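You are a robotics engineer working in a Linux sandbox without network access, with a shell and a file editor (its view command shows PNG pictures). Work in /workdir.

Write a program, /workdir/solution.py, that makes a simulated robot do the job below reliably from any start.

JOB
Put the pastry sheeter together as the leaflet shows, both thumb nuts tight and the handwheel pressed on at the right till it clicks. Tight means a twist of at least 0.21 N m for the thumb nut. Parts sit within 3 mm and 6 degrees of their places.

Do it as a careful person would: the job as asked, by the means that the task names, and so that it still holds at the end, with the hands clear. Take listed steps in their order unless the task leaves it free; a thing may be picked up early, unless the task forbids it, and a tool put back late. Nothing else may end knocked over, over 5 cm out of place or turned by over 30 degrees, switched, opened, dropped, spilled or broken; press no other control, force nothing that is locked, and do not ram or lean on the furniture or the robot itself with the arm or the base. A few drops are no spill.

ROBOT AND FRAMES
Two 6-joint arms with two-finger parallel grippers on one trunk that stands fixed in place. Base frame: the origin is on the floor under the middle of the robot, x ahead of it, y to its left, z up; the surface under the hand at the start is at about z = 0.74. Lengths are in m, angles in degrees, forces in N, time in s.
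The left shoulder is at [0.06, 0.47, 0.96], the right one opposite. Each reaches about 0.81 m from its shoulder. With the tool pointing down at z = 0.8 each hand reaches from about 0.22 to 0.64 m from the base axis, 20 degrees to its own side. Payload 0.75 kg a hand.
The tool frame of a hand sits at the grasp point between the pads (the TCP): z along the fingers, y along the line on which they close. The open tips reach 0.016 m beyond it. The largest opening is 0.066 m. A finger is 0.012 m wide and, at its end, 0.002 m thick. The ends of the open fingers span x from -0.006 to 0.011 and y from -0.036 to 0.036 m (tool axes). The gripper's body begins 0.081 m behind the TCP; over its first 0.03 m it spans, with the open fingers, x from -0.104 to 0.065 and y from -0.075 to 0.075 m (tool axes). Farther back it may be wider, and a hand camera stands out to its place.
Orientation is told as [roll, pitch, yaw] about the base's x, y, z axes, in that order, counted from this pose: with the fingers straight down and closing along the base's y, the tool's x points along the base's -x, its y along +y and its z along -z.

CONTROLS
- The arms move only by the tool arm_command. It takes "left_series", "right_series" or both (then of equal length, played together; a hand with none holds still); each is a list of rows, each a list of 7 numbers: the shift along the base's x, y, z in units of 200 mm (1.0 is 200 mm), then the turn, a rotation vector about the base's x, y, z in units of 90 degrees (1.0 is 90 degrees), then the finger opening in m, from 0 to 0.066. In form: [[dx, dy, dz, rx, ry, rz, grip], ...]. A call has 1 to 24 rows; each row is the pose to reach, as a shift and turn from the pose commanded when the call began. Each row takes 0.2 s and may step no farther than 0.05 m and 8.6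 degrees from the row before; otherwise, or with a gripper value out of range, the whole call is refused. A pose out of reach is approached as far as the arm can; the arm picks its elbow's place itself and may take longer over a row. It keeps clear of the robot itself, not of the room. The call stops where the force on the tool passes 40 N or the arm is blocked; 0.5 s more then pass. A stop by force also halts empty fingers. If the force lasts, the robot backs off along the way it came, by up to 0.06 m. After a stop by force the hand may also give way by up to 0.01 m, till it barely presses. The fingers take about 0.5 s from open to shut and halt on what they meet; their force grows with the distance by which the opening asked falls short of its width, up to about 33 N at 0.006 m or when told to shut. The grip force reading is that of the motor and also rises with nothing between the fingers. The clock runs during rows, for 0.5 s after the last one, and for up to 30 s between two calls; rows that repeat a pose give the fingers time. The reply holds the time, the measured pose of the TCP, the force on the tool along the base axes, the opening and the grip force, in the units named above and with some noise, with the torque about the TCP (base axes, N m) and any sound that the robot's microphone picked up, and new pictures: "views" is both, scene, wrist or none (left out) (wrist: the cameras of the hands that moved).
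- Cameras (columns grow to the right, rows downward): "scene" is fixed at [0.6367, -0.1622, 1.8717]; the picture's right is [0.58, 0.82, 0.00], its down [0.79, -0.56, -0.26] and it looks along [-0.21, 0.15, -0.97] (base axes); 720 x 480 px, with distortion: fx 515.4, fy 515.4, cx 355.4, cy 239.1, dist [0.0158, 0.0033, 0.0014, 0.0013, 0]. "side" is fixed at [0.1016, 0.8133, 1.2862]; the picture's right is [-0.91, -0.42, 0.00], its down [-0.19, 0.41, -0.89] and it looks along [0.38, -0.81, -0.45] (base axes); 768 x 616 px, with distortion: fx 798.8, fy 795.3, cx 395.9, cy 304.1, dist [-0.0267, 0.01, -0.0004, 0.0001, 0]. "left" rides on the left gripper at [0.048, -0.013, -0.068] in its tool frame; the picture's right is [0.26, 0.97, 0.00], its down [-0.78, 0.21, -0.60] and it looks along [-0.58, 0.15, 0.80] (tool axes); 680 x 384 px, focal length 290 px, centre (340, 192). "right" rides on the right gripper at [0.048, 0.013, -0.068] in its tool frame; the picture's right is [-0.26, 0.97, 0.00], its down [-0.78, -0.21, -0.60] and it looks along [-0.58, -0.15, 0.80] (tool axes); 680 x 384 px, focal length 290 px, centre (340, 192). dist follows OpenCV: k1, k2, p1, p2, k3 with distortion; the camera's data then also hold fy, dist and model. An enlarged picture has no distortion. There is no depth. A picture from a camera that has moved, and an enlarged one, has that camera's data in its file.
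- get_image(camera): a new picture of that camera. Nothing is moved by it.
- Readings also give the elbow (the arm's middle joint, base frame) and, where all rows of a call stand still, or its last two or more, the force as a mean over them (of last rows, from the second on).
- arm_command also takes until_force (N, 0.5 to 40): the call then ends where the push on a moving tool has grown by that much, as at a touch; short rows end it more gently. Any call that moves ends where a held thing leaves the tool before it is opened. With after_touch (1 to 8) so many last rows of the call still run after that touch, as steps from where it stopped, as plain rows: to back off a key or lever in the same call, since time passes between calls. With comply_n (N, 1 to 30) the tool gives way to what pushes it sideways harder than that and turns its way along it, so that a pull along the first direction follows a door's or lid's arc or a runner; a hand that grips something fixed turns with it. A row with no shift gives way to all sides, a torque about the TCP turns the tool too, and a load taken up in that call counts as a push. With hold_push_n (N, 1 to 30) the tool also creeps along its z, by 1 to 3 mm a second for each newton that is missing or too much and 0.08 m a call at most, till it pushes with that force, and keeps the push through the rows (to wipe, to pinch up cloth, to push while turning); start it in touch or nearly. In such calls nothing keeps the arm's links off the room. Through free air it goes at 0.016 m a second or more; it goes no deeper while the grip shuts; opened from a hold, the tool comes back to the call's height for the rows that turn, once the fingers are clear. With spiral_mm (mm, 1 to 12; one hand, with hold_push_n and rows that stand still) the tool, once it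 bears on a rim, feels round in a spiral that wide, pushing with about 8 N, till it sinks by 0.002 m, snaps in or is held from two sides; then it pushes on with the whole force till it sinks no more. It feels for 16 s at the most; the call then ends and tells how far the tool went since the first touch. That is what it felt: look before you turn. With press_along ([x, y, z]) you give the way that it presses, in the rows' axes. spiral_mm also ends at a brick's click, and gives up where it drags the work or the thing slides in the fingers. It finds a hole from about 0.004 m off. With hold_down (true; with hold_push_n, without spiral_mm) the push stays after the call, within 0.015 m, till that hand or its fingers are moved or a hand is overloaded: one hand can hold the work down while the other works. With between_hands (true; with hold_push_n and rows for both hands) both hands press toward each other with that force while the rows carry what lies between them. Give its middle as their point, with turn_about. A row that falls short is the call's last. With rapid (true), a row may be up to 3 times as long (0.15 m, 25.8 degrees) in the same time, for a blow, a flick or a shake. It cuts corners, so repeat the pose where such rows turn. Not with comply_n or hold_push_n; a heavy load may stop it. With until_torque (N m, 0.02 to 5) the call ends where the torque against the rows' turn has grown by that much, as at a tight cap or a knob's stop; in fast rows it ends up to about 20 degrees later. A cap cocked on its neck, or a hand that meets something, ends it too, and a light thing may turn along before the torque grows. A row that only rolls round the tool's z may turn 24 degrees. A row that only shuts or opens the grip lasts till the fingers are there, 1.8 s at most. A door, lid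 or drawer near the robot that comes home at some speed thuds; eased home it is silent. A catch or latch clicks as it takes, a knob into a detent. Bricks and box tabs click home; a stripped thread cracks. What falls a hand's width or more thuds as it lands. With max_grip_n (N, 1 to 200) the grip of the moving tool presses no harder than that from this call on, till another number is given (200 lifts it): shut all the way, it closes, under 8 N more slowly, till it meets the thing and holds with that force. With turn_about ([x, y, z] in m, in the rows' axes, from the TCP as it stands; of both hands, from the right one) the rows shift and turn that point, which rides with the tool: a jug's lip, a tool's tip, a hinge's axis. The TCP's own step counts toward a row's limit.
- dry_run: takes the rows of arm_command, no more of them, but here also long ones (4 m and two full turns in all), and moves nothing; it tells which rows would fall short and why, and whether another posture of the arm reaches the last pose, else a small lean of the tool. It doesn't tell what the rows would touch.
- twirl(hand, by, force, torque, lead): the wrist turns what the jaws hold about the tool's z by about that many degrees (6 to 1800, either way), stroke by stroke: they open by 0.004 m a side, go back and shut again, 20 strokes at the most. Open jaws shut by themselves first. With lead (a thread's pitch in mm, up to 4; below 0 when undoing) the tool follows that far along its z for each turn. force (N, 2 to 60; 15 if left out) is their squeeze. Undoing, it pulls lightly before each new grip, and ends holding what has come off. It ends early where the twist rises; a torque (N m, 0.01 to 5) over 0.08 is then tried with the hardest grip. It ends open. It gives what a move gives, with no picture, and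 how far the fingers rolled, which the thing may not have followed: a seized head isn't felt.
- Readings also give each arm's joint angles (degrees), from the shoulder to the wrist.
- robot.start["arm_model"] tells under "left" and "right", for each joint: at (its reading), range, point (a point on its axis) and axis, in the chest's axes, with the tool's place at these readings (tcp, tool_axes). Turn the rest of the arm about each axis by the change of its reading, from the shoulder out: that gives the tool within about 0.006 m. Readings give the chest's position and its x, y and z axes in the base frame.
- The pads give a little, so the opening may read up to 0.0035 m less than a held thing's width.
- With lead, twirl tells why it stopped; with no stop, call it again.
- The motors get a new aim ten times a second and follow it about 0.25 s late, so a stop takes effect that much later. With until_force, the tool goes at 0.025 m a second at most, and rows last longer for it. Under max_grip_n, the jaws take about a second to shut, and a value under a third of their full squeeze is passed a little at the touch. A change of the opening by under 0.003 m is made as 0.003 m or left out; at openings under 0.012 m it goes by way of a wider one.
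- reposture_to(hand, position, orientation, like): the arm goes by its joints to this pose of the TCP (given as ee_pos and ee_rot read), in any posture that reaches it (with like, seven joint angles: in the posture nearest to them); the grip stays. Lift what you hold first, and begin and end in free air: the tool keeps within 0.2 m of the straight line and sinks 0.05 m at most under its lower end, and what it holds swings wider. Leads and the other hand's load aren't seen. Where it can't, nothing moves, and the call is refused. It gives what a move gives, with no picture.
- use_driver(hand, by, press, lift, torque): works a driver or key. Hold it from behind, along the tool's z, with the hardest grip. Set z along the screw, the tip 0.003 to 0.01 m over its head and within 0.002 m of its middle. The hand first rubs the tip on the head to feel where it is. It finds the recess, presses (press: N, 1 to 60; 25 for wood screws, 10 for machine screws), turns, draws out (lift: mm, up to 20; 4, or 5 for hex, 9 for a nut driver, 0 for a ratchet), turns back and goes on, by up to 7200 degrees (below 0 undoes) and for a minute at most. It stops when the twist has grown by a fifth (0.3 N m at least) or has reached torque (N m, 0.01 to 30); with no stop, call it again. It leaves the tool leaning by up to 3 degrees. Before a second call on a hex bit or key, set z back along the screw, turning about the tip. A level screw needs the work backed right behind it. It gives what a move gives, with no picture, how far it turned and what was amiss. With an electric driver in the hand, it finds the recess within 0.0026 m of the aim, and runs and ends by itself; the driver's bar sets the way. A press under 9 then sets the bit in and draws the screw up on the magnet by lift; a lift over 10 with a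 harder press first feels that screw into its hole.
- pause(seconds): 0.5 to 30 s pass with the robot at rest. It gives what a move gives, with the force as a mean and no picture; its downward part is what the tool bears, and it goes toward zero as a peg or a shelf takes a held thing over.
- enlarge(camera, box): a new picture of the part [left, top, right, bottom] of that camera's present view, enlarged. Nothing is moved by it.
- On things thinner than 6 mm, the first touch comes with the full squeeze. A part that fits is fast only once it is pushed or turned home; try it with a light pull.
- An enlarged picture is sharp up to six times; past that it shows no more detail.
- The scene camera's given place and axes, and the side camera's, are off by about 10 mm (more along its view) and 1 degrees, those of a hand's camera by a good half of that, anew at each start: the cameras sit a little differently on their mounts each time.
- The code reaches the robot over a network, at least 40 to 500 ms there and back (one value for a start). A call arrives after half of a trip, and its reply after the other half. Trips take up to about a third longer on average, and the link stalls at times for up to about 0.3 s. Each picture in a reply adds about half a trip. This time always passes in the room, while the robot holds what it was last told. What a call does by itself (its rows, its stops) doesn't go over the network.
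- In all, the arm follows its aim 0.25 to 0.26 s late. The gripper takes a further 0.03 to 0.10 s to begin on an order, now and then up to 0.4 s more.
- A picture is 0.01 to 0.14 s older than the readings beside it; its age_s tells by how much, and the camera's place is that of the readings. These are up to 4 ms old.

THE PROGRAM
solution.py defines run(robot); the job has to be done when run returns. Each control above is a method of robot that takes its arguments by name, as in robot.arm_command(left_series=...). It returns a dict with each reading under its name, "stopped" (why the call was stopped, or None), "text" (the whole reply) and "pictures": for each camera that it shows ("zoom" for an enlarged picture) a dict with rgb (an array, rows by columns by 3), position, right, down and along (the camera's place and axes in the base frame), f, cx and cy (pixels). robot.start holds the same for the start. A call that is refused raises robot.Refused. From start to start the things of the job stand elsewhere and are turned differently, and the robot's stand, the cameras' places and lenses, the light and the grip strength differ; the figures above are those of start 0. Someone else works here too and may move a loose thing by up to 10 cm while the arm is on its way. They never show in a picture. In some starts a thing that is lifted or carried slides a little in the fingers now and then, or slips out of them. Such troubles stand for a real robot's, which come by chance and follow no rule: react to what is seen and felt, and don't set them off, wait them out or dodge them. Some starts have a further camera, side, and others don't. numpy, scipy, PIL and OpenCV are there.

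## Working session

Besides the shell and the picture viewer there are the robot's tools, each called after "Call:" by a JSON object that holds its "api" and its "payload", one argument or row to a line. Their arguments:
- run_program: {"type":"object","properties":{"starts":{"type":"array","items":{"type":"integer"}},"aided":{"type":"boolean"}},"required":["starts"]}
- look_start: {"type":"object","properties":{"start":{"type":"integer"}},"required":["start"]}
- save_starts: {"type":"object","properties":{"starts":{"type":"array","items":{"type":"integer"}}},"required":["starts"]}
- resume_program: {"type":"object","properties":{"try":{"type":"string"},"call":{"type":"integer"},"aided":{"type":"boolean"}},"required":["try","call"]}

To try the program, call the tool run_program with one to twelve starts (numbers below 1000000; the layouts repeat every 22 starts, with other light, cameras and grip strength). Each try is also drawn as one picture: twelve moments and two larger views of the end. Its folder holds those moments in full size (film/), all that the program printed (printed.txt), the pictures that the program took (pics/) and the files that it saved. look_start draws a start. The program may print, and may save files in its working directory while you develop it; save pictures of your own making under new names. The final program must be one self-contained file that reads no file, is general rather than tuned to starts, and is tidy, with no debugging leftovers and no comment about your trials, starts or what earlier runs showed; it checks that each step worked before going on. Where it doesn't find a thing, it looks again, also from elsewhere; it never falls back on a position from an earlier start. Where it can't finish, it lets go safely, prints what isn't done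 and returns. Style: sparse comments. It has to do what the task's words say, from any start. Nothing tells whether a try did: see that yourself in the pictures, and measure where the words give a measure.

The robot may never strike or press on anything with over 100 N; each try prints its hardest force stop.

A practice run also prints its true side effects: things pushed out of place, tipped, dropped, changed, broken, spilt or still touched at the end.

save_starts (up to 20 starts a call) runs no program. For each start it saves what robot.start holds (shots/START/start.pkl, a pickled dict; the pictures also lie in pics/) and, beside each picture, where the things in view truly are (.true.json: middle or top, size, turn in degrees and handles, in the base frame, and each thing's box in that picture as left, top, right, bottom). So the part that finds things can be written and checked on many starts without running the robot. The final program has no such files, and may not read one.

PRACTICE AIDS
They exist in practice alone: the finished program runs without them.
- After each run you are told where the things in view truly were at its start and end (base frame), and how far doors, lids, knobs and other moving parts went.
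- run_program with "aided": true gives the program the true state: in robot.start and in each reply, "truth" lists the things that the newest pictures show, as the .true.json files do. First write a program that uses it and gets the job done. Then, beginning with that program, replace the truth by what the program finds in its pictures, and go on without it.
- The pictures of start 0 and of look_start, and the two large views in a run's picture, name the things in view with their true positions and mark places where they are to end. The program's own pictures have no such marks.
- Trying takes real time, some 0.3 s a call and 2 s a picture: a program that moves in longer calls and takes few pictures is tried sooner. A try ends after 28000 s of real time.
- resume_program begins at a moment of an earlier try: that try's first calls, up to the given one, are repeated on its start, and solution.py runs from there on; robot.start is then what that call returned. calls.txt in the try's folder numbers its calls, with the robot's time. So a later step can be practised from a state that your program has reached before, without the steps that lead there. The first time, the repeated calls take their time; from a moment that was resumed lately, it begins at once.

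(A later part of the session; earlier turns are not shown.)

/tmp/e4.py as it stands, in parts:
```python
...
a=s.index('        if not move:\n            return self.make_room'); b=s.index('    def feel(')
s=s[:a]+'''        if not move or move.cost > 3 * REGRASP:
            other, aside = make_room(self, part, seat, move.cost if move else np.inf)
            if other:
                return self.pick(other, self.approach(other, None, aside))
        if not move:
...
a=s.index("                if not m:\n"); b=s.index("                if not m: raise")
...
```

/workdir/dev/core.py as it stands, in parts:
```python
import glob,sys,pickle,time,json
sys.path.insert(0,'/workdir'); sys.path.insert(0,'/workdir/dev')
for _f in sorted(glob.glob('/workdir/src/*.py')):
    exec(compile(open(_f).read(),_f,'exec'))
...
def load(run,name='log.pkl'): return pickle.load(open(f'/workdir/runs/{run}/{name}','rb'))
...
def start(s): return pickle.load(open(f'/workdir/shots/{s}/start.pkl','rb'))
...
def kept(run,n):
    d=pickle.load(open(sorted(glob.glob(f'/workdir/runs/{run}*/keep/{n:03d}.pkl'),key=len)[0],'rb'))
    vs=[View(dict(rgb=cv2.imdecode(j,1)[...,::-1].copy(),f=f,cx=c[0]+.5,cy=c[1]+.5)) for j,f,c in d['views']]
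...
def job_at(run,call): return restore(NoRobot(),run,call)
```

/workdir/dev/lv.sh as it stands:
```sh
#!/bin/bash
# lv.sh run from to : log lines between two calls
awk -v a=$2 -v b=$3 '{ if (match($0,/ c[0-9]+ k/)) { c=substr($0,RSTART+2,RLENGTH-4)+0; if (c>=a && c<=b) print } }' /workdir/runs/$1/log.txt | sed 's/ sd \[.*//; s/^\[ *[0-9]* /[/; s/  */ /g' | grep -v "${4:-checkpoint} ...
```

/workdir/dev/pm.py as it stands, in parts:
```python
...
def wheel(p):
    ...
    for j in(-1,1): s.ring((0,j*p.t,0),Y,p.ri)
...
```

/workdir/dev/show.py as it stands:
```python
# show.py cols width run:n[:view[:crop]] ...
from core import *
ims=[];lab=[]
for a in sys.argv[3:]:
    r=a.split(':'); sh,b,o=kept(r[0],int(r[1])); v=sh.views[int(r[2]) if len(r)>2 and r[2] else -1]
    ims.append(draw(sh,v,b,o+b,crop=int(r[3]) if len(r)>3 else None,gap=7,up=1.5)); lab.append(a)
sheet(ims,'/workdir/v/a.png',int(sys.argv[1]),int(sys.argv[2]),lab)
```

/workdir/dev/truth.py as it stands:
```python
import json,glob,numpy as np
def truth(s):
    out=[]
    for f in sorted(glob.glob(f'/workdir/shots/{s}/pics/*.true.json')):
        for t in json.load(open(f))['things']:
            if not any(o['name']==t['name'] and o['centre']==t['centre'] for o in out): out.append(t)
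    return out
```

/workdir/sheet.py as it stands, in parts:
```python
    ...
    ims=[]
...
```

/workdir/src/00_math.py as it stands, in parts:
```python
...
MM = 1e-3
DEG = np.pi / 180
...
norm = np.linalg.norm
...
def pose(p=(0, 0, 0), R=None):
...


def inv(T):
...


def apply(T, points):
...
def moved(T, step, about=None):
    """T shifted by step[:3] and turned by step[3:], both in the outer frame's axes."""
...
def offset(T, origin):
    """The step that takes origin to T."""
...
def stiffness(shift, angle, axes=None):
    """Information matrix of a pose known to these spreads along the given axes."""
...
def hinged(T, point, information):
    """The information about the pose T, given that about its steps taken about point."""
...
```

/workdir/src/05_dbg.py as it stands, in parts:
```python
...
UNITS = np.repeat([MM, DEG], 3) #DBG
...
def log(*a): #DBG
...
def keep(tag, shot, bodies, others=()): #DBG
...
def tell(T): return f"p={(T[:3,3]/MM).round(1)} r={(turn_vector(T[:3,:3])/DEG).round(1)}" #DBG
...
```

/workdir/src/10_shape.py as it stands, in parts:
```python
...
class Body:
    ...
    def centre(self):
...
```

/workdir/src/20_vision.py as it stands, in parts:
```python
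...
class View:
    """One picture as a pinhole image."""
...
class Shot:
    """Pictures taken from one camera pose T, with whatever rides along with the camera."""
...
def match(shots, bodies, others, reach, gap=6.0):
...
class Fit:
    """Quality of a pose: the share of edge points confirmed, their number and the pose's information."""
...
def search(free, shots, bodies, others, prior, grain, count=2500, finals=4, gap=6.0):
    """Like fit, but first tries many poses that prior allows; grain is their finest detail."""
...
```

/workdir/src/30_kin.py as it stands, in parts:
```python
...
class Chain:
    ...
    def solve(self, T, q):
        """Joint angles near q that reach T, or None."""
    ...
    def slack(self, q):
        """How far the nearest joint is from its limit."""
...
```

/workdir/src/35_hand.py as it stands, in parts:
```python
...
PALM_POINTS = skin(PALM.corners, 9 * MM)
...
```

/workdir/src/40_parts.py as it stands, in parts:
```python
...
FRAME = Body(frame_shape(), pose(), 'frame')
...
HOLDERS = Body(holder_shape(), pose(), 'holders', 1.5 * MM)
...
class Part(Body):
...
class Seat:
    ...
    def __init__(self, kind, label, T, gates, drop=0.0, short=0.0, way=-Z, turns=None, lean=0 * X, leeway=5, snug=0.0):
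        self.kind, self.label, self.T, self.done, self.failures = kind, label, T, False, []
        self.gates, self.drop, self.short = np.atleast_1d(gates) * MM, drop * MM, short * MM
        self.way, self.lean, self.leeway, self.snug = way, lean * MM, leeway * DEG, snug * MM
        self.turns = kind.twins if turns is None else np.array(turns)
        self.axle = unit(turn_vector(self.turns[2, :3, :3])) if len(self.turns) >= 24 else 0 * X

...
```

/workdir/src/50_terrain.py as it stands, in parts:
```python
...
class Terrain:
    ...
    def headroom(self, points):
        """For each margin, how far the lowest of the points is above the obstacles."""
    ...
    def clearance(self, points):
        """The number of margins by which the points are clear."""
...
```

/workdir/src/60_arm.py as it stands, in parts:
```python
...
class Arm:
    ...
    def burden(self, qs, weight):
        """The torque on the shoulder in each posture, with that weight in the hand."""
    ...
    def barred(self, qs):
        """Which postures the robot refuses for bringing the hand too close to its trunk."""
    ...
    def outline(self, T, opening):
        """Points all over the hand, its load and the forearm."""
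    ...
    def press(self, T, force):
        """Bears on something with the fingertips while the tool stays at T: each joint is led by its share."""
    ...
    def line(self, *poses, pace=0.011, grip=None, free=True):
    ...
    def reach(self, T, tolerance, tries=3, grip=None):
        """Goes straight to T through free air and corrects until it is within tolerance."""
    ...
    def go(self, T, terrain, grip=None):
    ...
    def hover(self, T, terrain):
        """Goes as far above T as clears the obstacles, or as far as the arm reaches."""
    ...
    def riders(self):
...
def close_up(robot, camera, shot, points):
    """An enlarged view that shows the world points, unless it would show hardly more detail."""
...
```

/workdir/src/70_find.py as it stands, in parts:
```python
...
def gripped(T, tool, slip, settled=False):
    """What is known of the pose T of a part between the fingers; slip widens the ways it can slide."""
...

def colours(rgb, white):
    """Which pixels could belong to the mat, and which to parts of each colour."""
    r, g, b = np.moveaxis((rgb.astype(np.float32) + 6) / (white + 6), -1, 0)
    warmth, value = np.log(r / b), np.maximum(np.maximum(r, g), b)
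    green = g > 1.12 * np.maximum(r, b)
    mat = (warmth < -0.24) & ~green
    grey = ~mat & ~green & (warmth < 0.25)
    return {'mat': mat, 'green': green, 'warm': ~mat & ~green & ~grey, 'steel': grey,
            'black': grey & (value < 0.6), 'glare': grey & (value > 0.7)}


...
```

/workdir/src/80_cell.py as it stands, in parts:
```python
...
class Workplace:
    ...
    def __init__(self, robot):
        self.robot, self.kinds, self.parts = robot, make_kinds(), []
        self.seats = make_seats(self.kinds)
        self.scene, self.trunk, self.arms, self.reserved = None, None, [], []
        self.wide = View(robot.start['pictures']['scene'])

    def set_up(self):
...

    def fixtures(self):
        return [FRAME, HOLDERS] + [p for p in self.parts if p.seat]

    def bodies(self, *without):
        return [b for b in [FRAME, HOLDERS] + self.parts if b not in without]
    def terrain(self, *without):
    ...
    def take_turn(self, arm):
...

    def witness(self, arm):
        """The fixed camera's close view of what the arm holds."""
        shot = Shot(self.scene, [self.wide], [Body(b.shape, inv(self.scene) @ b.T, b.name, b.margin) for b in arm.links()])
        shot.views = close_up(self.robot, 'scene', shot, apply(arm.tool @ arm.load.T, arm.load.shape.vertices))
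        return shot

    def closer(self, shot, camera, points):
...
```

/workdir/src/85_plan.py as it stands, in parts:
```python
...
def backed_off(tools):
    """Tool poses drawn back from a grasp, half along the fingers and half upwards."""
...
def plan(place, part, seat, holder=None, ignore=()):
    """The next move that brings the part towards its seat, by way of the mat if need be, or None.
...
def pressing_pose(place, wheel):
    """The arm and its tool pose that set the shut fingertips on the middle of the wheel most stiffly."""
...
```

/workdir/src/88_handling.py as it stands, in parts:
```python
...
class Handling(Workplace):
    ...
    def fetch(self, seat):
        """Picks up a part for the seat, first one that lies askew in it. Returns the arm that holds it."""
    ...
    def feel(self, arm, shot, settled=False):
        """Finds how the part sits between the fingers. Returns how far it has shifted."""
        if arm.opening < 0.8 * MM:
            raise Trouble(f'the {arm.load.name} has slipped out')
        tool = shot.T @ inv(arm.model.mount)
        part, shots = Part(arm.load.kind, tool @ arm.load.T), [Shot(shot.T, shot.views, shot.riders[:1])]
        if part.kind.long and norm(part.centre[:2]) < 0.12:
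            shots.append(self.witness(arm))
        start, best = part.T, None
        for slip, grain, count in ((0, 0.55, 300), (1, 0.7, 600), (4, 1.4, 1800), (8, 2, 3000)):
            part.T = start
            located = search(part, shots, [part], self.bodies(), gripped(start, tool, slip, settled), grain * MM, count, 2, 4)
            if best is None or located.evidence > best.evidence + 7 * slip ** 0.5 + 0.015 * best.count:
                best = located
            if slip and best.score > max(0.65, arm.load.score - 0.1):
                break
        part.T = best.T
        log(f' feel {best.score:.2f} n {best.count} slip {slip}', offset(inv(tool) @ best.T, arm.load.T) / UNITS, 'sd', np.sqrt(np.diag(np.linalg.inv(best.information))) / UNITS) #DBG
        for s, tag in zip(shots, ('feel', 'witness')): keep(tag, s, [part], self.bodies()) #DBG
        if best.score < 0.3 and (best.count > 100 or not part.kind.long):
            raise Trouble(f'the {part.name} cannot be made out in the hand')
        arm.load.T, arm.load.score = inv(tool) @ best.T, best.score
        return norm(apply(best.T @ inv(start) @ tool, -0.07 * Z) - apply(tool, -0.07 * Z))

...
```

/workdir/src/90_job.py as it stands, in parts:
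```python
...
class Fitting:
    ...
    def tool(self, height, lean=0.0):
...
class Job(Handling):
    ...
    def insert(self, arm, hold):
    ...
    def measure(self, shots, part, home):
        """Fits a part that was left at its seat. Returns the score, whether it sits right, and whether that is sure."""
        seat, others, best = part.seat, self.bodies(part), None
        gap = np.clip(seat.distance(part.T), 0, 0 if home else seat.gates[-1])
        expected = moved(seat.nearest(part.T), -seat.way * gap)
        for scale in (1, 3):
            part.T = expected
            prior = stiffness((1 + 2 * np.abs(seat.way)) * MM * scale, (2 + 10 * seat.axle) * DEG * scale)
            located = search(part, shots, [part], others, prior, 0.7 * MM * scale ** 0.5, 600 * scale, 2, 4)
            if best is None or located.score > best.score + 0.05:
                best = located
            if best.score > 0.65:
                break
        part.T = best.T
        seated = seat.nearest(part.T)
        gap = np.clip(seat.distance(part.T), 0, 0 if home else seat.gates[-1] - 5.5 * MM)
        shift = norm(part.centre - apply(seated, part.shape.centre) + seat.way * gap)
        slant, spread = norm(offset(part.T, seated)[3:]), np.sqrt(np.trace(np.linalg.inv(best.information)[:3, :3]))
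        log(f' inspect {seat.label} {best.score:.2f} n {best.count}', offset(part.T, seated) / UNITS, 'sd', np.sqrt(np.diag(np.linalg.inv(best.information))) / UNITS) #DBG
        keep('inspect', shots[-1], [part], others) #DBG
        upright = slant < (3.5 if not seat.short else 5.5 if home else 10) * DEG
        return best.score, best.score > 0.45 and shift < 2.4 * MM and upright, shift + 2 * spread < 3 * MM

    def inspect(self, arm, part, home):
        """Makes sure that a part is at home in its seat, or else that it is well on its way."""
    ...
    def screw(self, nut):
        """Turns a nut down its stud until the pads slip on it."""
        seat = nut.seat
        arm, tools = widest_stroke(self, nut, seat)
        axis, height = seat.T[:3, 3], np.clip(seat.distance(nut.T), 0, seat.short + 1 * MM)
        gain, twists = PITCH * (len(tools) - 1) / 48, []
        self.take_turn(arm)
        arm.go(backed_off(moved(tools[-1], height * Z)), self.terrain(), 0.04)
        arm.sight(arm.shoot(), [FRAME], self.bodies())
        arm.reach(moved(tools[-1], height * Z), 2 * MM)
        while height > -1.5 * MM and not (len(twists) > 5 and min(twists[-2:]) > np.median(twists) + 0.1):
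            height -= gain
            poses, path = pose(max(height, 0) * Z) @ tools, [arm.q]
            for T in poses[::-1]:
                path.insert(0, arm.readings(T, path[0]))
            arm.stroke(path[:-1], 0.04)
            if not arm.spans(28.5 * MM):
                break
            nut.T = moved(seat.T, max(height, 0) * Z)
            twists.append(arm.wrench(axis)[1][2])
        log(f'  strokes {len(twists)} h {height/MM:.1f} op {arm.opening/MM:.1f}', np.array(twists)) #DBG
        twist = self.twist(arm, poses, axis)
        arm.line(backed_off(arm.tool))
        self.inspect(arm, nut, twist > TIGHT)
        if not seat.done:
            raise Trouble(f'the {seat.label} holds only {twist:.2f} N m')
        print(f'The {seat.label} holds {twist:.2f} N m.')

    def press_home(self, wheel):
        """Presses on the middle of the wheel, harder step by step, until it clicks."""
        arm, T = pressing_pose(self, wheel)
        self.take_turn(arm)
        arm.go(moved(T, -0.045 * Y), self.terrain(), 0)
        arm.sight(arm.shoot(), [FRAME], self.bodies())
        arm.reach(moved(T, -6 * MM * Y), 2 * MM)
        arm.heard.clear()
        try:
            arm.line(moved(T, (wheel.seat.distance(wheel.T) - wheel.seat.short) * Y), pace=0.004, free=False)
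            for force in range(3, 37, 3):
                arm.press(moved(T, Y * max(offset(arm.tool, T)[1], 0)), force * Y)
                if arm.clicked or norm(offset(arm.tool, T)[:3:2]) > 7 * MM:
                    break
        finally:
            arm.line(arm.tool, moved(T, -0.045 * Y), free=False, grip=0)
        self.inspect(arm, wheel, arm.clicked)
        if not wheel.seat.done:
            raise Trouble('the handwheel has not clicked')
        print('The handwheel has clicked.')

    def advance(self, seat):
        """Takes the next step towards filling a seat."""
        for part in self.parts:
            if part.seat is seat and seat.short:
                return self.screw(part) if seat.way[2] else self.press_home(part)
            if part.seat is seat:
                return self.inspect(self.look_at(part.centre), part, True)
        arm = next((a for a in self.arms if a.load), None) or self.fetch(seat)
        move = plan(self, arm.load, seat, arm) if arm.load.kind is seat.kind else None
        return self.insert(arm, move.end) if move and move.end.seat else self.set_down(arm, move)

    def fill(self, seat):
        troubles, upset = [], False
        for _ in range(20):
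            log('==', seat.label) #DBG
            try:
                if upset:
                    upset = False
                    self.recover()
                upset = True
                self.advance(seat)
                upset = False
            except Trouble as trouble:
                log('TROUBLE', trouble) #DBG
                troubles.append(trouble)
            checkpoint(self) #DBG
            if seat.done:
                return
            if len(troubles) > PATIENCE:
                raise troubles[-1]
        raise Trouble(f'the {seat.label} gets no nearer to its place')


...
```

```bash
cd /workdir; cp -r src src_bak_ctx_0345; cd dev; sed -i "s#glob.glob('/workdir/src/\*.py')#glob.glob('/workdir/'+os.environ.get('SRC','src')+'/*.py')#; s#^import glob,sys#import os,glob,sys#" core.py; ls *.txt 2>/dev/null; (SRC=src_bak_ctx_0345 OPENBLAS_NUM_THREADS=1 python3 t_plan.py $(seq 0 21) > plan_base.txt 2>&1 &) ; cat > e1.py <<'E'
import sys; sys.path.insert(0,'/workdir/dev'); from ed import sub
sub('85','''            level = terrain.clearance(np.vstack([hand, shut, hand[::2] + 0.25 * out, hand[1::2] + 0.6 * out]))
            if level and terrain.clearance(hand[::2] + out) > 2:''','''            level = terrain.clearance(np.vstack([hand, shut, hand[::2] + 0.25 * out, hand[1::2] + 0.6 * out]))
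            if level and terrain.clearance(np.vstack([hand[-len(PALM_POINTS):], hand[::2] + out])) > 2:''')
E
cd ..; python3 dev/e1.py; cd dev; (OPENBLAS_NUM_THREADS=1 python3 t_plan.py $(seq 0 21) > plan_new.txt 2>&1 &) ; sleep 5; cat ../src/30_kin.py
```

```text
o1.txt
o2.txt
# ---------------------------------------------------------------- arm kinematics

DOWN = np.diag([-1.0, 1.0, -1.0])
JOINTS = [0, 1, 3, 4, 5, 6]


def read_pose(reply, side):
    R = Rotation.from_euler('xyz', reply[side + '_ee_rot'], degrees=True).as_matrix()
    return pose(reply[side + '_ee_pos'], R @ DOWN)


class Chain:
    """The joints of one arm as the motors read them, in the base frame."""

    def __init__(self, start, side):
        model = start['arm_model'][side]
        chest = np.array(start['chest position'])
        self.rest = np.array(model['at'])[JOINTS] * DEG
        self.range = np.array(model['range'])[JOINTS] * DEG
        self.points = np.array(model['point'])[JOINTS] + chest
        self.axes = unit(np.array(model['axis'])[JOINTS])
        u, _, vt = np.linalg.svd(np.array(model['tool_axes']).T)
        self.tool = pose(model['tcp'] + chest, u @ vt)

    def forward(self, q):
        """The tool's pose, and a point on and the direction of each joint's axis."""
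        R, p = np.eye(3), np.zeros(3)
        points, axes = np.empty((6, 3)), np.empty((6, 3))
        for i in range(6):
            points[i], axes[i] = R @ self.points[i] + p, R @ self.axes[i]
            R = turn(axes[i] * (q[i] - self.rest[i])) @ R
            p = points[i] - R @ self.points[i]
        return pose(p, R) @ self.tool, points, axes

    def carry(self, qs, points):
        """Where points of the tool's frame are in each of many postures."""
        points = apply(self.tool, points)[None]
        for i in reversed(range(6)):
            R = Rotation.from_rotvec(np.outer(qs[:, i] - self.rest[i], self.axes[i])).as_matrix()
            points = (points - self.points[i]) @ R.transpose(0, 2, 1) + self.points[i]
        return points

    def jacobian(self, q):
        T, points, axes = self.forward(q)
        return T, np.hstack([np.cross(axes, T[:3, 3] - points), axes]).T

    def solve(self, T, q):
        """Joint angles near q that reach T, or None."""
        q = np.array(q, float)
        for _ in range(25):
            at, J = self.jacobian(q)
            error = np.r_[T[:3, 3] - at[:3, 3], cv2.Rodrigues(T[:3, :3] @ at[:3, :3].T)[0].ravel()]
            if norm(error) < 2e-4:
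                return q
            step = np.linalg.solve(J.T @ J + 2e-5 * np.eye(6), J.T @ error)
            q += step * min(1, 0.5 / np.abs(step).max())
        return None

    def postures(self, poses):
        """Elbow-up joint angles for many poses at once, with the elbow's bend; 0 is out of reach."""
        upright, points, axes = self.forward(np.zeros(6))
        signs = np.sign(axes[np.arange(6), [2, 1, 1, 2, 1, 2]])
        upper, fore = points[2] - points[1], norm(points[4] - points[2])
        R = poses[:, :3, :3] @ upright[:3, :3].T
        wrist = poses[:, :3, 3] - R @ (upright[:3, 3] - points[4]) - points[1]
        heading = np.arctan2(wrist[:, 1], wrist[:, 0])
        bend = np.arccos(np.clip(((wrist ** 2).sum(1) - upper @ upper - fore ** 2) / (2 * norm(upper) * fore), -1, 1))
        slope = (np.arctan2(norm(wrist[:, :2], axis=1), wrist[:, 2])
                 - np.arctan2(fore * np.sin(bend), norm(upper) + fore * np.cos(bend)))
        crook = np.arctan2(upper[0], upper[2])
        W = Rotation.from_euler('ZY', np.c_[heading, slope + bend]).as_matrix().transpose(0, 2, 1) @ R
        return signs * np.c_[heading, slope - crook, bend + crook, np.arctan2(W[:, 1, 2], W[:, 0, 2]),
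                             np.arccos(np.clip(W[:, 2, 2], -1, 1)), np.arctan2(W[:, 2, 1], -W[:, 2, 0])], bend

    def slack(self, q):
        """How far the nearest joint is from its limit."""
        return np.minimum(q - self.range[:, 0], self.range[:, 1] - q).min(-1)


class Calibration:
    """Maps an arm's readings to the world: a base pose, joint offsets and the camera's mount."""

    SPREAD = np.r_[0.03, 0.03, 0.004, np.array([0.4, 0.4, 2.0]) * DEG,
                   np.full(6, 2 * DEG), np.full(3, 0.004), np.full(3, 0.6 * DEG)]

    def __init__(self, chain, base, mount):
        self.chain, self.base0, self.mount0 = chain, base, mount
        self.sightings = []
        self.covariance = np.diag(self.SPREAD ** 2)
        self._use(np.zeros(18))

    def _use(self, x):
        self.x, self.bias = x, x[6:12]
        self.base, self.mount = moved(self.base0, x[:6], np.zeros(3)), moved(self.mount0, x[12:])

    def tool(self, q):
        return self.base @ self.chain.forward(q + self.bias)[0]

    def camera(self, q):
        return self.tool(q) @ self.mount

    def joints(self, T, q):
        """The readings near q at which the tool truly is at T, or None."""
        q = self.chain.solve(inv(self.base) @ T, q + self.bias)
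        return None if q is None else q - self.bias

    def _slopes(self, q):
        T, points, axes = self.chain.forward(q + self.bias)
        T, points, axes = self.base @ T, apply(self.base, points), axes @ self.base[:3, :3].T
        C = T @ self.mount
        base = np.eye(6)
        base[:3, 3:] = np.cross(np.eye(3), C[:3, 3] - self.x[:3]).T
        joints = np.hstack([np.cross(axes, C[:3, 3] - points), axes]).T
        return C, np.hstack([base, joints, np.kron(np.eye(2), T[:3, :3])])

    def doubt(self, q):
        """Covariance of the camera's predicted pose."""
        J = self._slopes(q)[1]
        return J @ self.covariance @ J.T + np.diag(np.repeat([0.4 * MM, 0.06 * DEG], 3) ** 2)

    def learn(self, q, located):
        floor = np.diag(np.repeat([0.3 * MM, 0.04 * DEG], 3) ** 2)
        self.sightings.append((q, located.T, np.linalg.inv(4 * np.linalg.inv(located.information) + floor)))
        for _ in range(3):
            H, b = np.diag(self.SPREAD ** -2.0), -self.x / self.SPREAD ** 2
            for q, T, W in self.sightings:
                C, J = self._slopes(q)
                r = offset(T, C)
                W = W / (1 + r @ W @ r / 100) if len(self.sightings) > 6 else W
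                H, b = H + J.T @ W @ J, b + J.T @ W @ r
            self.covariance = np.linalg.inv(H)
            self._use(self.x + self.covariance @ b)
```

```bash
cd /workdir/dev; cat t_feel.py; cat t_stall.py; grep -n "steel roller" ../runs/031_start36/log.txt | head -8 | cut -c1-200; dev=1; ./lv.sh 031_start36 205 240 'sight\|checkpoint' 170 | head -40
```

```text
from core import *
import re
pat=sys.argv[1]
for run in sys.argv[2:]:
    first=False; load=None
    for l in open(f'/workdir/runs/{run}/log.txt'):
        if ' shut ' in l: first=True
        if ' feel ' not in l: continue
        n=int(re.search(r' k(\d+)\]',l).group(1))+1
        sh,(p,),o=kept(run,n); fresh,first=first,False
        if not re.search(pat,p.name): continue
        shots=[sh]
        try:
            if pickle.load(open(f'/workdir/runs/{run}/keep/{n+1:03d}.pkl','rb'))['tag']=='witness': shots.append(kept(run,n+1)[0])
        except FileNotFoundError: pass
        tool=sh.T@sh.riders[0].T
        if fresh or load is None:
            d=np.array(l.split('[')[2].split(']')[0].split(),float)*UNITS; load=moved(inv(tool)@p.T,-d); load0=load
        start=tool@load; fits=[]
        for slip in (0,1,4):
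            p.T=start; s=max(slip,0.6)
            fits.append(search(p,shots,[p],o,gripped(start,tool,slip,not fresh),0.7*MM*s**0.5,int(600*s**0.8),2,4))
        best=fits[0]
        for slip,f in zip((1,4),fits[1:]):
            if f.evidence>best.evidence+6*slip**0.5+0.03*best.count: best=f
        load=inv(tool)@best.T
        far=lambda f:norm(apply(f.T,p.kind.ends+0.0)-apply(fits[0].T,p.kind.ends),axis=1).max()/MM
        p.T=best.T; nw=sum(len(m.uv) for m in match(shots[1:],[p],o,MM,4)) if shots[1:] else '-'
        print(run[4:],n,p.name[:8],'F' if fresh else ' ',f'n{fits[0].count}/{nw} {fits[0].score:.2f}',' '.join(f'{f.evidence-fits[0].evidence:+.0f}@{far(f):.1f}' for f in fits[1:]),'SLIP' if best is not fits[0] else '',(offset(load,load0)/UNITS).round(1),flush=True)
from core import *
import pickle
def loadall(p):
    out=[]
    with open(p,'rb') as f:
        while True:
            try: out.append(pickle.load(f))
            except EOFError: return out
run=sys.argv[1]; a,b=int(sys.argv[2]),int(sys.argv[3])
exec(open('/workdir/dev/harness.py').read())
class R: pass
job=restore(R(),run,int(sys.argv[4]))
for t in loadall(f'/workdir/runs/{run}/torques.pkl'):
    if a<=t['call']<=b:
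        arm=job.arms[t['side']=='right']; w=job.kinds[t['load']].weight if t['load'] else 0
        print(t['call'],t['side'],'q',t['q']/DEG,'aim-q',(t['aim']-t['q'])/DEG,'burden',arm.burden(t['q'],w))
16:[ 213 c57 k15]  confirm steel roller 0.66 0.63 n 408 p=[  9.3 289.4  22.3] r=[-0.2 -0.   0. ]
141:[ 743 c255 k79] == steel roller
142:[ 745 c255 k79]  plan steel roller: left g68 w38 cost 16.5 via 1 [5.8, 1.2, 0.8, 0.1] tilt [42, 30] open 50 rel 0 p=[-169.  137.   19.] r=[ 0.  0. 30.]
144:[ 757 c260 k79]  recheck steel roller 0.80 0.80 n 308 p=[  9.9 288.4  19.5] r=[-0.4  0.  -0.3] by [ 0.54 -1.03 -2.78]
149:[ 781 c267 k81]  plan steel roller: left g98 w38 cost 9.2 via 1 [1.2, 0.8, 0.1] tilt [28] open 50 rel 0 p=[-169.  137.   19.] r=[ 0.  0. 30.]
153:[ 788 c268 k81] == steel roller
155:[ 791 c269 k82]  plan steel roller: left g98 w38 cost 9.2 via 1 [1.2, 0.8, 0.1] tilt [28] open 50 rel 0 p=[-169.  137.   19.] r=[ 0.  0. 30.]
159:[ 799 c270 k82] == steel roller
[c207 k67] == left lower bearing
[c207 k67] plan left lower bearing: right g30 w21 cost 2.6 via 0 [0.7, 1.8] tilt [45, 45] open 34 rel 2 
[c213 k67] recheck lower bearing 0.80 0.80 n 615 p=[-182.4 174.6 0.8] r=[ -0.3 -0. -180. ] by [1.04 4.26 0.78]
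[c213 k67] identify 0.81 rank 2.13 vs 2.10 p=[-182.4 174.6 0.8] r=[0. 0.2 0.1]
[c215 k68] at grasp [-1.12 -1.09 0.38 -0.14 -0.18 0.3 ]
[c216 k68] shut 20.2 of 20.7 force 32.8 [-0.42 -0.2 0.3 0.21 -0.17 0.25]
[c219 k68] feel 0.80 n 788 slip 1 [-0.29 0.08 0.22 -0.51 0.1 -0.28]
[c219 k69] plan left lower bearing: right g240 w21 cost 1.8 via 0 [1.8] tilt [45] open 34 rel 2 
[c222 k70] feel 0.78 n 505 slip 1 [-0.08 -0. 0.1 0.09 -0.12 0.01]
[c223 k71] above [ -0.49 1.14 100.43 0.28 -0.16 -0.42]
[c224 k71] above [-0.28 1.14 99.13 -0. 0.03 0.1 ]
[c225 k71] peck [ 0.26 0.22 87.51 0. 0.09 -0.2 ]
[c226 k71] down 0 [ 0.61 0.05 2.2 -0.16 0.11 -0.15]
[c231 k72] inspect left lower bearing 0.85 n 285 [-0.05 -0.38 -0.43 -0.07 0.13 0.04]
[c231 k73] == right lower bearing
[c231 k73] plan right lower bearing: right g68 w21 cost 2.3 via 0 [0.7, 1.6] tilt [60, 30] open 34 rel 2 
[c235 k73] recheck lower bearing 0.87 0.87 n 635 p=[ 31.6 -393.5 17.3] r=[ 90.8 52.5 -90.6] by [-0.5 1.09 0.28]
[c235 k73] identify 0.87 rank 2.19 vs 2.19 p=[ 31.7 -393.5 17.3] r=[ 90.8 52.6 -90.6]
[c237 k74] at grasp [ 0.58 0.41 1.21 -0.15 -0.06 0.06]
[c238 k74] shut 20.2 of 20.7 force 33.0 [ 0.72 0.65 0.91 -0.24 -0.22 0.12]
```

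```bash
cd /workdir/dev; python3 t_stall.py 031_start36 261 270 255 | cut -c1-170; cat t_stall2.py; cat plan_base.txt | head -3; cat plan_new.txt | head -3
```

```text
261 left q [30.5  44.06 76.75 43.14 29.48 71.27] aim-q [-0.01 -1.6  -0.46  0.27  0.08 -0.14] burden [8.87]
262 left q [31.09 51.21 72.78 48.16 27.43 66.24] aim-q [ 0.29 -0.05 -1.5  -0.89 -0.2   0.91] burden [9.19]
263 left q [31.31 51.54 72.21 47.11 27.45 67.26] aim-q [ 0.13 -0.16 -1.17 -0.07 -0.11  0.08] burden [9.21]
264 left q [31.32 51.64 71.99 46.95 27.15 67.47] aim-q [ 0.11 -0.27 -0.95  0.09  0.18 -0.13] burden [9.23]
265 left q [31.38 49.17 71.96 43.18 29.29 71.95] aim-q [ 0.   -3.91 -1.1   0.32 -0.27 -0.07] burden [12.23]
266 left q [31.35 49.04 71.49 40.94 30.34 74.46] aim-q [ 0.05 -5.5  -0.85  0.8  -0.19 -0.53] burden [12.23]
from core import *
import pickle,re
def loadall(p):
    out=[]
    with open(p,'rb') as f:
        while True:
            try: out.append(pickle.load(f))
            except EOFError: return out
exec(open('/workdir/dev/harness.py').read())
class R: pass
K=kinds(); make_kinds=lambda: K
for d in sorted(glob.glob('/workdir/runs/028_*')+glob.glob('/workdir/runs/03[01]_*')):
    run=d.split('/')[-1]
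    cks=sorted(int(re.findall(r'ck_(\d+)',p)[0]) for p in glob.glob(d+'/ck_*'))
    job=restore(R(),run,cks[0]); M=loadall(d+'/moves.pkl'); TQ=loadall(d+'/torques.pkl')
    for side in ('left','right'):
        arm=job.arms[side=='right']
        up=[(arm.burden(m['q'],0)[0],(m['q']-m['aims'][-1])[1]/DEG) for m in M if m['side']==side and m['free'] and not m['load'] and m['ways'][1]<0 and (m['path'][-1]-(m['path'][-2] if len(m['path'])>1 else m['before']))[1]<-DEG]
        dn=[(arm.burden(m['q'],0)[0],(m['q']-m['aims'][-1])[1]/DEG) for m in M if m['side']==side and m['free'] and not m['load'] and m['ways'][1]>0 and (m['path'][-1]-(m['path'][-2] if len(m['path'])>1 else m['before']))[1]>DEG]
        f=lambda a: np.polyval(np.polyfit(*np.array(a).T,1),8) if len(a)>2 else np.nan
        st=[(round(arm.burden(m['before'],4.8)[0],1),round(arm.burden(m['q'],4.8)[0],1),round((m['q']-m['before'])[1]/DEG,1),round((m['q']-m['aims'][-1])[1]/DEG,1)) for m in M if m['side']==side and m['load']=='steel roller' and m['ways'][1]<0]
        if st: print(run[:3],run[9:],'L',int(run[9:])%22,side[0],f'lag up {f(up):.2f} dn {f(dn):.2f}',str(st[:2]).replace('np.float64','').replace('(','').replace('),',''))
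0 R5/31w3k7 L3/45 LR10/30 L11/47 L2/30 LR9/15 L4/47 L1/30 LR9/15 R6/21w2k6 R2/0w2k0 L3/45 L6/60 R2/50s11 R1/20s11 R4/60r2pr20 40s
0 R5/31w3k7 L3/45 LR10/15 L11/47 L2/30 LR9/15 L4/47 L1/30 LR9/15 R8/12w2k6 R2/0w2k0 L3/45 L6/60 R2/50s11 R1/20s11 R4/60r2pr20 44s
```

```bash
cd /workdir; cat > dev/e1.py <<'E'
import sys; sys.path.insert(0,'/workdir/dev'); from ed import sub
# tuck
sub('60','    STALL = 13.0\n','    STALL, LIFTS = 13.0, 11.5\n')
sub('60','''    def travel(self, goal, terrain, grip=None):
        """Swings to the readings goal, rising at the shoulder as far as the obstacles ask."""
        self.fix = np.eye(4)
''','''    def tuck(self, terrain):
        """Draws the load in by the elbow and the wrist alone, so that the shoulder can lift it."""
        steps = np.array([(0, 0, -elbow, -roll * self.q[3] / DEG, pitch, roll * self.q[3] / DEG) for elbow in range(0, 40, 3)
                          for roll in (0, 0.5, 1) for pitch in range(0, 80, 8)]) * DEG
        steps = steps[self.chain.slack(self.q + steps) > 6 * DEG]
        excess = np.maximum(self.burden(self.q + steps, self.weight) - self.LIFTS + 0.4, 0)
        for step in steps[np.argsort(norm(steps, axis=1) + 5 * excess)]:
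            path = [self.q + step * [0, 0, 0.2, 0, 0, 0], self.q + step]
            if all(terrain.clearance(self.outline(self.model.tool(q), self.opening)) > 2 for q in np.linspace(*path, 8)):
                return self.follow(path, 0.02, free=False)

    def travel(self, goal, terrain, grip=None):
        """Swings to the readings goal, rising at the shoulder as far as the obstacles ask."""
        self.fix = np.eye(4)
        if self.burden(self.q, self.weight) > self.LIFTS and np.abs(goal - self.q).max() > 10 * DEG:
            self.tuck(terrain)
''')
sub('60','''        first, last = min(ramps[fits], key=lambda r: r @ r)
''','''        uphill = 1000 * (self.burden(goal, self.weight)[0] > self.LIFTS)
        first, last = min(ramps[fits], key=lambda r: r @ r + uphill * max((self.q - goal)[1] / DEG - r[0] + r[1], 0))
''')
E
python3 dev/e1.py; cd dev; cat > t_tuck.py <<'E'
from core import *
job=job_at('031_start36',268); arm=job.arms[0]
def follow(path,pace,grip=None,free=True):
    for q in path: print(q/DEG, arm.burden(q,4.8), tell(arm.model.tool(q)@arm.load.T), job.terrain().headroom(arm.outline(arm.model.tool(q),arm.opening))/MM)
    print('max',arm.burden(np.vstack([np.linspace(a,b,9) for a,b in zip([arm.q]+path,path)]),4.8).max()); arm.q=path[-1]
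arm.follow=follow; arm.adrift=False
t=time.time(); print(arm.q/DEG, arm.burden(arm.q,4.8))
m=plan(job,arm.load,job.seats[3],arm); print(time.time()-t)
arm.hover(moved(m.end.T@inv(arm.load.T),0.025*Z),job.terrain()); print(time.time()-t)
E
python3 t_tuck.py
```

```text
[31.41 48.95 71.39 39.35 30.12 75.61] [12.24]
1.5772426128387451
[31.41 48.95 68.99 39.35 30.12 75.61] [12.39] p=[ 22.3 287.3  57.6] r=[ -1.4 -31.   -0.5] [24.49 21.67 11.36  4.1 ]
[ 31.41  48.95  59.39  39.35 102.12  75.61] [11.14] p=[-185.7  290.7  125.7] r=[-14.3  20.1 -38.8] [83.3 81.8 79.3 74.3]
max 12.387342404669257
[ 31.41  46.95  59.39  39.35 102.12  75.61] [11.08] p=[-183.4  290.1  141.6] r=[-14.2  18.  -39. ] [99.85 98.35 95.85 90.85]
[ 31.41  46.95  59.39  39.35 102.12  75.61] [11.08] p=[-183.4  290.1  141.6] r=[-14.2  18.  -39. ] [99.85 98.35 95.85 90.85]
[ 56.41  33.88  84.04  14.    29.87 157.33] [11.04] p=[-158.7  128.6  106.3] r=[-5.2 -3.2 30.1] [79.27 77.77 75.27 70.27]
[ 56.41  33.88  84.04  14.    29.87 157.33] [11.04] p=[-158.7  128.6  106.3] r=[-5.2 -3.2 30.1] [79.27 77.77 75.27 70.27]
[ 56.41  39.88  84.04  14.    29.87 157.33] [11.2] p=[-168.9  136.9   44.1] r=[-0. -0. 30.] [24.05 22.55 20.05 15.05]
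max 11.199361003362569
1.8167481422424316
```

```bash
cd /workdir; cat > dev/e1.py <<'E'
import sys; sys.path.insert(0,'/workdir/dev'); from ed import sub
sub('60','13.0, 11.5','13.0, 11.6')
sub('60','steps = steps[self.chain.slack(self.q + steps) > 6 * DEG]','steps = steps[(self.chain.slack(self.q + steps) > 6 * DEG) & ~self.barred(self.q + steps)]')
# witness / follow_sheeter
sub('80','''    def witness(self, arm):
        """The fixed camera's close view of what the arm holds."""
        shot = Shot(self.scene, [self.wide], [Body(b.shape, inv(self.scene) @ b.T, b.name, b.margin) for b in arm.links()])
        shot.views = close_up(self.robot, 'scene', shot, apply(arm.tool @ arm.load.T, arm.load.shape.vertices))
        return shot
''','''    def witness(self, body):
        """The fixed camera's close view of a body, past the arms."""
        links = [Body(b.shape, inv(self.scene) @ b.T, b.name, b.margin) for arm in self.arms for b in arm.links()]
        shot = Shot(self.scene, [self.wide], links)
        shot.views = close_up(self.robot, 'scene', shot, apply(body.T, body.shape.vertices))
        return shot

    def follow_sheeter(self):
        """Notes where the sheeter has slid to, if the fixed camera sees that it has."""
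        shot, others = self.witness(FRAME), self.bodies()
        still = Fit(shot.T, match([shot], [FRAME], others, 0.6 * MM, 4), None)
        for spread, grain in ((2, 1.2), (30, 4)):
            shot.T = self.scene
            prior = hinged(shot.T, FRAME.T[:3, 3], stiffness(np.r_[spread, spread, 0.1] * MM, np.r_[0.03, 0.03, spread ** 0.6] * DEG))
            located = search(shot, [shot], [FRAME], others, prior, grain * MM, int(500 * grain), 2, 4)
            if located.score > 0.5 or still.count < 300:
                break
        slide = self.scene @ inv(shot.T)
        step = offset(slide @ FRAME.T, FRAME.T)
        log(f' sheeter {still.score:.2f} -> {located.score:.2f} n {located.count}', step / UNITS) #DBG
        keep('sheeter', shot, [FRAME], others) #DBG
        if located.count > 200 and located.score > max(0.5, still.score + 0.06) and norm(step[:2]) + 0.1 * abs(step[5]) > 0.8 * MM:
            for thing in [FRAME, *self.seats, *(p for p in self.parts if p.seat)]:
                thing.T = slide @ thing.T
            for seat in self.seats:
                seat.way, seat.lean = slide[:3, :3] @ seat.way, slide[:3, :3] @ seat.lean
''')
sub('80','''    def fixtures(self):
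        return [FRAME, HOLDERS] + [p for p in self.parts if p.seat]

''','')
sub('80','''        self.wide = View(robot.start['pictures']['scene'])
''','''        self.wide, FRAME.T = View(robot.start['pictures']['scene']), pose()
''')
E
python3 dev/e1.py; grep -n "fixtures\|way\[2\]\|\.way ==\|\.lean\b" src/*.py | cut -c1-150
```

```text
src/40_parts.py:238:        self.way, self.lean, self.leeway, self.snug = way, lean * MM, leeway * DEG, snug * MM
src/80_cell.py:129:                seat.way, seat.lean = slide[:3, :3] @ seat.way, slide[:3, :3] @ seat.lean
src/90_job.py:15:        return pose(self.bias + self.seat.lean * lean - self.seat.way * height) @ self.hold.T @ inv(self.arm.load.T)
src/90_job.py:24:        self.bias = np.clip(-0.5 * stray, -1.2 * MM, 1.2 * MM) * ((self.seat.way == 0) & (self.seat.lean == 0))
src/90_job.py:68:            fitting.poise(gate + 6 * MM + 5 * norm(seat.lean), -2)
src/90_job.py:72:                    fitting.poise(gate + 6 * MM + 5 * norm(seat.lean), -2)
src/90_job.py:74:            if seat.lean.any():
src/90_job.py:87:            arm.line(moved(arm.tool, -0.008 * seat.way), fitting.tool(gate + 0.012 + 5 * norm(seat.lean), -2))
src/90_job.py:120:        self.inspect(arm, part, not seat.short or arm.clicked and not seat.way[2])
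src/90_job.py:236:                return self.screw(part) if seat.way[2] else self.press_home(part)
```

```bash
cd /workdir; cat > dev/e1.py <<'E'
import sys; sys.path.insert(0,'/workdir/dev'); from ed import sub
sub('80','''        slide = self.scene @ inv(shot.T)
        step = offset(slide @ FRAME.T, FRAME.T)
''','''        step = offset(self.scene @ inv(shot.T) @ FRAME.T, FRAME.T) * [1, 1, 0, 0, 0, 1]
        slide = moved(FRAME.T, step) @ inv(FRAME.T)
''')
sub('40','''        self.turns = kind.twins if turns is None else np.array(turns)
''','''        self.turns, self.screwed = kind.twins if turns is None else np.array(turns), short > 0 > way[2]
''')
sub('90','''* ((self.seat.way == 0) & (self.seat.lean == 0))''','''* (np.abs(self.seat.way + self.seat.lean / MM) < 0.5)''')
sub('90','not seat.short or arm.clicked and not seat.way[2])','not seat.short or arm.clicked and not seat.screwed)')
sub('90','''        for part in self.parts:
            if part.seat is seat and seat.short:
                return self.screw(part) if seat.way[2] else self.press_home(part)
''','''        self.follow_sheeter()
        for part in self.parts:
            if part.seat is seat and seat.short:
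                return self.screw(part) if seat.screwed else self.press_home(part)
''')
sub('90','''        arm = next((a for a in self.arms if a.load), None) or self.fetch(seat)
''','''        arm = next((a for a in self.arms if a.load), None)
        if not arm:
            return self.fetch(seat)
''')
sub('90','for _ in range(20):','for _ in range(40):')
sub('90','''        arm, T = pressing_pose(self, wheel)
        self.take_turn(arm)
        arm.go(moved(T, -0.045 * Y), self.terrain(), 0)''','''        (arm, T), way = pressing_pose(self, wheel), wheel.seat.way
        self.take_turn(arm)
        arm.go(moved(T, -0.045 * way), self.terrain(), 0)''')
sub('90','arm.reach(moved(T, -6 * MM * Y), 2 * MM)','arm.reach(moved(T, -6 * MM * way), 2 * MM)')
sub('90','wheel.seat.short) * Y), pace','wheel.seat.short) * way), pace')
sub('90','''                arm.press(moved(T, Y * max(offset(arm.tool, T)[1], 0)), force * Y)
                if arm.clicked or norm(offset(arm.tool, T)[:3:2]) > 7 * MM:''','''                arm.press(moved(T, way * max(offset(arm.tool, T)[:3] @ way, 0)), force * way)
                if arm.clicked or norm(np.cross(offset(arm.tool, T)[:3], way)) > 7 * MM:''')
sub('90','''moved(T, -0.045 * Y), free=False, grip=0)
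''','''moved(T, -0.045 * way), free=False, grip=0)
        self.follow_sheeter()
''')
sub('90','''        arm.line(backed_off(arm.tool))
        self.inspect(arm, nut''','''        arm.line(backed_off(arm.tool))
        self.follow_sheeter()
        self.inspect(arm, nut''')
# wheel hang
sub('90','''        shift = norm(part.centre - apply(seated, part.shape.centre) + seat.way * gap)
''','''        middle = part.shape.centre * (not seat.short)
        shift = norm(apply(part.T, middle) - apply(seated, middle) + seat.way * gap)
''')
sub('90','''        upright = slant < (3.5 if not seat.short else 5.5 if home else 10) * DEG
        return best.score, best.score > 0.45 and shift < 2.4 * MM and upright, shift + 2 * spread < 3 * MM''','''        shifted = shift > (2.4 if home or seat.screwed else 4) * MM
        tilted = slant > (3.5 if not seat.short else 5.5 if home else 10 if seat.screwed else 15) * DEG
        return best.score, best.score > 0.45 and not shifted and not tilted, shift + 2 * spread < 3 * MM''')
# two-stage feel
sub('88','''        part, shots = Part(arm.load.kind, tool @ arm.load.T), [Shot(shot.T, shot.views, shot.riders[:1])]
        if part.kind.long and norm(part.centre[:2]) < 0.12:
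            shots.append(self.witness(arm))
        start, best = part.T, None
        for slip, grain, count in ((0, 0.55, 300), (1, 0.7, 600), (4, 1.4, 1800), (8, 2, 3000)):
            part.T = start
            located = search(part, shots, [part], self.bodies(), gripped(start, tool, slip, settled), grain * MM, count, 2, 4)
            if best is None or located.evidence > best.evidence + 7 * slip ** 0.5 + 0.015 * best.count:
                best = located
            if slip and best.score > max(0.65, arm.load.score - 0.1):
                break
        part.T = best.T
        log(f' feel {best.score:.2f} n {best.count} slip {slip}', offset(inv(tool) @ best.T, arm.load.T) / UNITS, 'sd', np.sqrt(np.diag(np.linalg.inv(best.information))) / UNITS) #DBG
''','''        part, shots = Part(arm.load.kind, tool @ arm.load.T), [Shot(shot.T, shot.views, shot.riders[:1])]
        if part.kind.long and norm((part.centre - FRAME.centre)[:2]) < 0.12:
            shots.append(self.witness(part))
        start, best = part.T, None
        for slip, grain, count in ((0, 0.55, 300), (1, 0.7, 600), (4, 1.4, 1800), (8, 2, 3000)):
            part.T = start
            located, sway = search_held(part, tool, shots, self.bodies(), gripped(start, tool, slip, settled), grain * MM, count)
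            if best is None or located.evidence > best.evidence + 7 * slip ** 0.5 + 0.015 * best.count:
                best, correction = located, sway
            if slip and best.score > max(0.65, arm.load.score - 0.1):
                break
        part.T = correction @ best.T #DBG
        log(f' feel {best.score:.2f} n {best.count} slip {slip}', offset(inv(tool) @ best.T, arm.load.T) / UNITS, 'sway', offset(correction @ tool, tool) / UNITS, 'sd', np.sqrt(np.diag(np.linalg.inv(best.information))) / UNITS) #DBG
''')
sub('88','''        arm.load.T, arm.load.score = inv(tool) @ best.T, best.score
''','''        arm.load.T, arm.load.score, arm.fix = inv(tool) @ best.T, best.score, correction @ arm.fix
''')
sub('70','''def colours(rgb, white):''','''def search_held(part, tool, shots, others, prior, grain, count):
    """Fits a held part in the hand's shot and then in a fixed camera's, if there is one.

    What the second adds is shared between the part's pose in the hand and the hand's own.
    Returns the fit, and the correction that is due to the hand."""
    near = search(part, shots[:1], [part], others, prior, grain, count, 2, 4)
    if len(shots) == 1:
        return near, pose()
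    play = np.linalg.inv(prior + (near.information - prior) / 4)
    doubt = play + np.linalg.inv(hinged(near.T, tool[:3, 3], stiffness(0.8 * MM, 0.25 * DEG)))
    far = search(part, shots[1:], [part], others, np.linalg.inv(doubt), max(grain, 0.8 * MM), count, 2, 4)
    part.T = moved(near.T, play @ np.linalg.solve(doubt, offset(far.T, near.T)))
    matches = match(shots[:1], [part], others, 0.6 * MM, 4) + match(shots[1:], [Body(part.shape, far.T)], others, 0.6 * MM, 4)
    return Fit(part.T, matches, far.information), far.T @ inv(part.T)


def colours(rgb, white):''')
E
python3 dev/e1.py; cat > dev/t_feel2.py <<'E'
from core import *
import re
pat=sys.argv[1]
for run in sys.argv[2:]:
    for l in open(f'/workdir/runs/{run}/log.txt'):
        if ' feel ' not in l: continue
        n=int(re.search(r' k(\d+)\]',l).group(1))+1
        try:
            if pickle.load(open(f'/workdir/runs/{run}/keep/{n+1:03d}.pkl','rb'))['tag']!='witness': continue
        except FileNotFoundError: continue
        sh,(p,),o=kept(run,n)
        if not re.search(pat,p.name): continue
        shots=[sh,kept(run,n+1)[0]]
        tool=sh.T@sh.riders[0].T
        d=np.array(l.split('[')[2].split(']')[0].split(),float)*UNITS; load=moved(inv(tool)@p.T,-d)
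        old=p.T; start=tool@load; fits=[]
        for slip,grain,count in ((0, 0.55, 300), (1, 0.7, 600), (4, 1.4, 1800)):
            p.T=start
            fits.append(search_held(p,tool,shots,o,gripped(start,tool,slip,True),grain*MM,count))
        best=fits[0]
        for slip,f in zip((1,4),fits[1:]):
            if f[0].evidence>best[0].evidence+7*slip**0.5+0.015*best[0].count: best=f
        far=lambda A,B:norm(apply(A,p.kind.ends)-apply(B,p.kind.ends),axis=1).max()/MM
        print(run[9:],n,p.name[:5],f'n{fits[0][0].count} old {l.split()[l.split().index("feel")+1]} @{far(old,start):.1f} new {best[0].score:.2f} @{far(best[0].T,start):.1f}',' '.join(f'{f[0].evidence-fits[0][0].evidence:+.0f}@{far(f[0].T,fits[0][0].T):.1f}' for f in fits[1:]),'SLIP' if best is not fits[0] else '','sway',(offset(best[1]@tool,tool)/UNITS).round(1)[:3],flush=True)
E
cd dev; python3 t_feel2.py . 031_start40 031_start46
```

```text
40 37 flour n339 old 0.88 @0.7 new 0.88 @0.1 +4@0.6 +3@0.7  sway [-0.   0.7  0.1]
40 39 flour n339 old 0.88 @0.1 new 0.88 @0.1 +1@0.1 -0@0.1  sway [ 0.   0.1 -0.2]
40 42 flour n326 old 0.82 @1.0 new 0.86 @0.2 -0@0.7 -1@0.8  sway [ 0.4  0.7 -0.2]
40 44 flour n320 old 0.81 @0.2 new 0.85 @0.2 +0@0.2 -0@0.2  sway [ 0.4  0.1 -0.8]
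40 66 steel n537 old 0.73 @0.5 new 0.75 @0.2 +3@0.4 +3@0.5  sway [-0.2  0.1  0.3]
40 69 steel n492 old 0.76 @0.8 new 0.76 @0.6 +2@0.4 +1@0.4  sway [ 0.1 -0.2  0.4]
40 71 steel n488 old 0.76 @0.5 new 0.76 @0.2 +1@0.3 +1@0.4  sway [-0.1 -0.3  0.5]
40 95 woode n534 old 0.82 @0.5 new 0.83 @0.4 +4@0.6 +4@0.6  sway [-0.1 -0.4  0.5]
40 97 woode n524 old 0.82 @0.3 new 0.82 @0.3 +4@0.2 +3@0.2  sway [0.2 0.2 0.2]
40 116 dough n520 old 0.69 @11.0 new 0.75 @0.7 +1@0.4 +12@2.6  sway [ 1.1 -1.  -0.3]
40 118 dough n468 old 0.71 @0.3 new 0.80 @12.7 -10@2.8 +57@12.6 SLIP sway [ 1.2 -1.3 -0.4]
40 124 dough n522 old 0.76 @6.3 new 0.79 @2.2 +18@2.4 +2@1.3 SLIP sway [ 1.1 -1.3 -0.2]
40 126 dough n428 old 0.69 @5.8 new 0.77 @0.3 +8@1.5 +4@2.6  sway [ 0.8  1.4 -0.3]
46 42 flour n172 old 0.75 @0.2 new 0.76 @0.3 +2@1.5 +0@1.7  sway [-0.3  0.5 -0.1]
46 44 flour n173 old 0.76 @4.3 new 0.77 @4.2 +18@3.4 +17@3.3 SLIP sway [-0.2  0.  -0.1]
46 47 flour n161 old 0.76 @0.1 new 0.76 @0.1 +2@0.2 +4@0.5  sway [-0.1 -0.  -0. ]
46 49 flour n156 old 0.75 @0.9 new 0.74 @0.9 +2@0.7 +6@0.8  sway [0. 0. 0.]
46 51 flour n149 old 0.73 @0.5 new 0.75 @0.5 +0@0.7 -0@1.1  sway [0.1 0.  0. ]
```

```bash
cd /workdir/dev; grep -n "flour pan" ../runs/031_start46/log.txt | head -3 | cut -c1-150; ./lv.sh 031_start46 80 125 'sight\|checkpoint\|above' 150 | head -30; python3 show.py 2 700 031_start46:44:1 031_start46:45:0 031_start46:42:1 031_start46:43:0
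```

```text
28:[ 247 c69 k26]  examine scene [ -68. -448.    8.] [('flour pan', 0.84)] p=[ -64.9 -419.6    0.4] r=[-0.5 -0.7 -4. ]
44:[ 366 c105 k38] == flour pan
45:[ 371 c105 k38]  plan flour pan: right g178 w3 cost 5.7 via 0 [0.2, 3.8] tilt [30, 31] open 16 rel 2 
[c81 k35] adrift [ 0.59 -0.46 0.05 -0.09 -0.19 0.63]
[c84 k35] adrift [ 0.13 0.65 -1.68 -0.83 0.63 1.12]
[c104 k36] examine right [ 116. -348. 8.] [('dough table', 0.39)] p=[ 124.5 -378.9 -0.7] r=[-0.6 0. 0. ]
[c104 k37] examine right [ 118. -404. 8.] [('dough table', 0.43)] p=[ 129.8 -378. -1. ] r=[-2. 2. 3.]
[c105 k38] examine right [ 118. -292. 8.] [('dough table', 0.36)] p=[ 201.2 -261.5 26.4] r=[ 115.2 28.3 -124.6]
[c105 k38] == flour pan
[c105 k38] plan flour pan: right g178 w3 cost 5.7 via 0 [0.2, 3.8] tilt [30, 31] open 16 rel 2 
[c107 k38] recheck flour pan 0.66 0.66 n 262 p=[ -65.5 -421.3 0.2] r=[ 2.1 3.3 -4.3] by [-0.09 -2.11 -0.24]
[c110 k39] at grasp [-0.31 -0.16 -0.38 -0.01 0.09 -0.2 ]
[c111 k39] shut 1.9 of 2.6 force 30.6 [-0.41 -0.16 -0.78 -0.01 0.09 -0.2 ]
[c114 k39] feel 0.73 n 151 slip 1 [-0.39 -0.01 -0.59 0.18 -0.69 0.29]
[c114 k40] plan flour pan: right g204 w3 cost 7.7 via 0 [7.7] tilt [30] open 16 rel 2 
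[c119 k41] feel 0.75 n 172 slip 1 [-0.09 0.03 -0.14 0.11 -0. -0.03]
[c120 k43] adrift [-0.02 -0.43 -1.82 -0.12 0.88 -0.15]
[c121 k43] peck [ 1.18 0.94 113.66 0.15 -0.35 0.25]
[c124 k43] feel 0.76 n 170 slip 1 [ 0.3 0.02 1.57 0.02 -2.09 -0.05]
```

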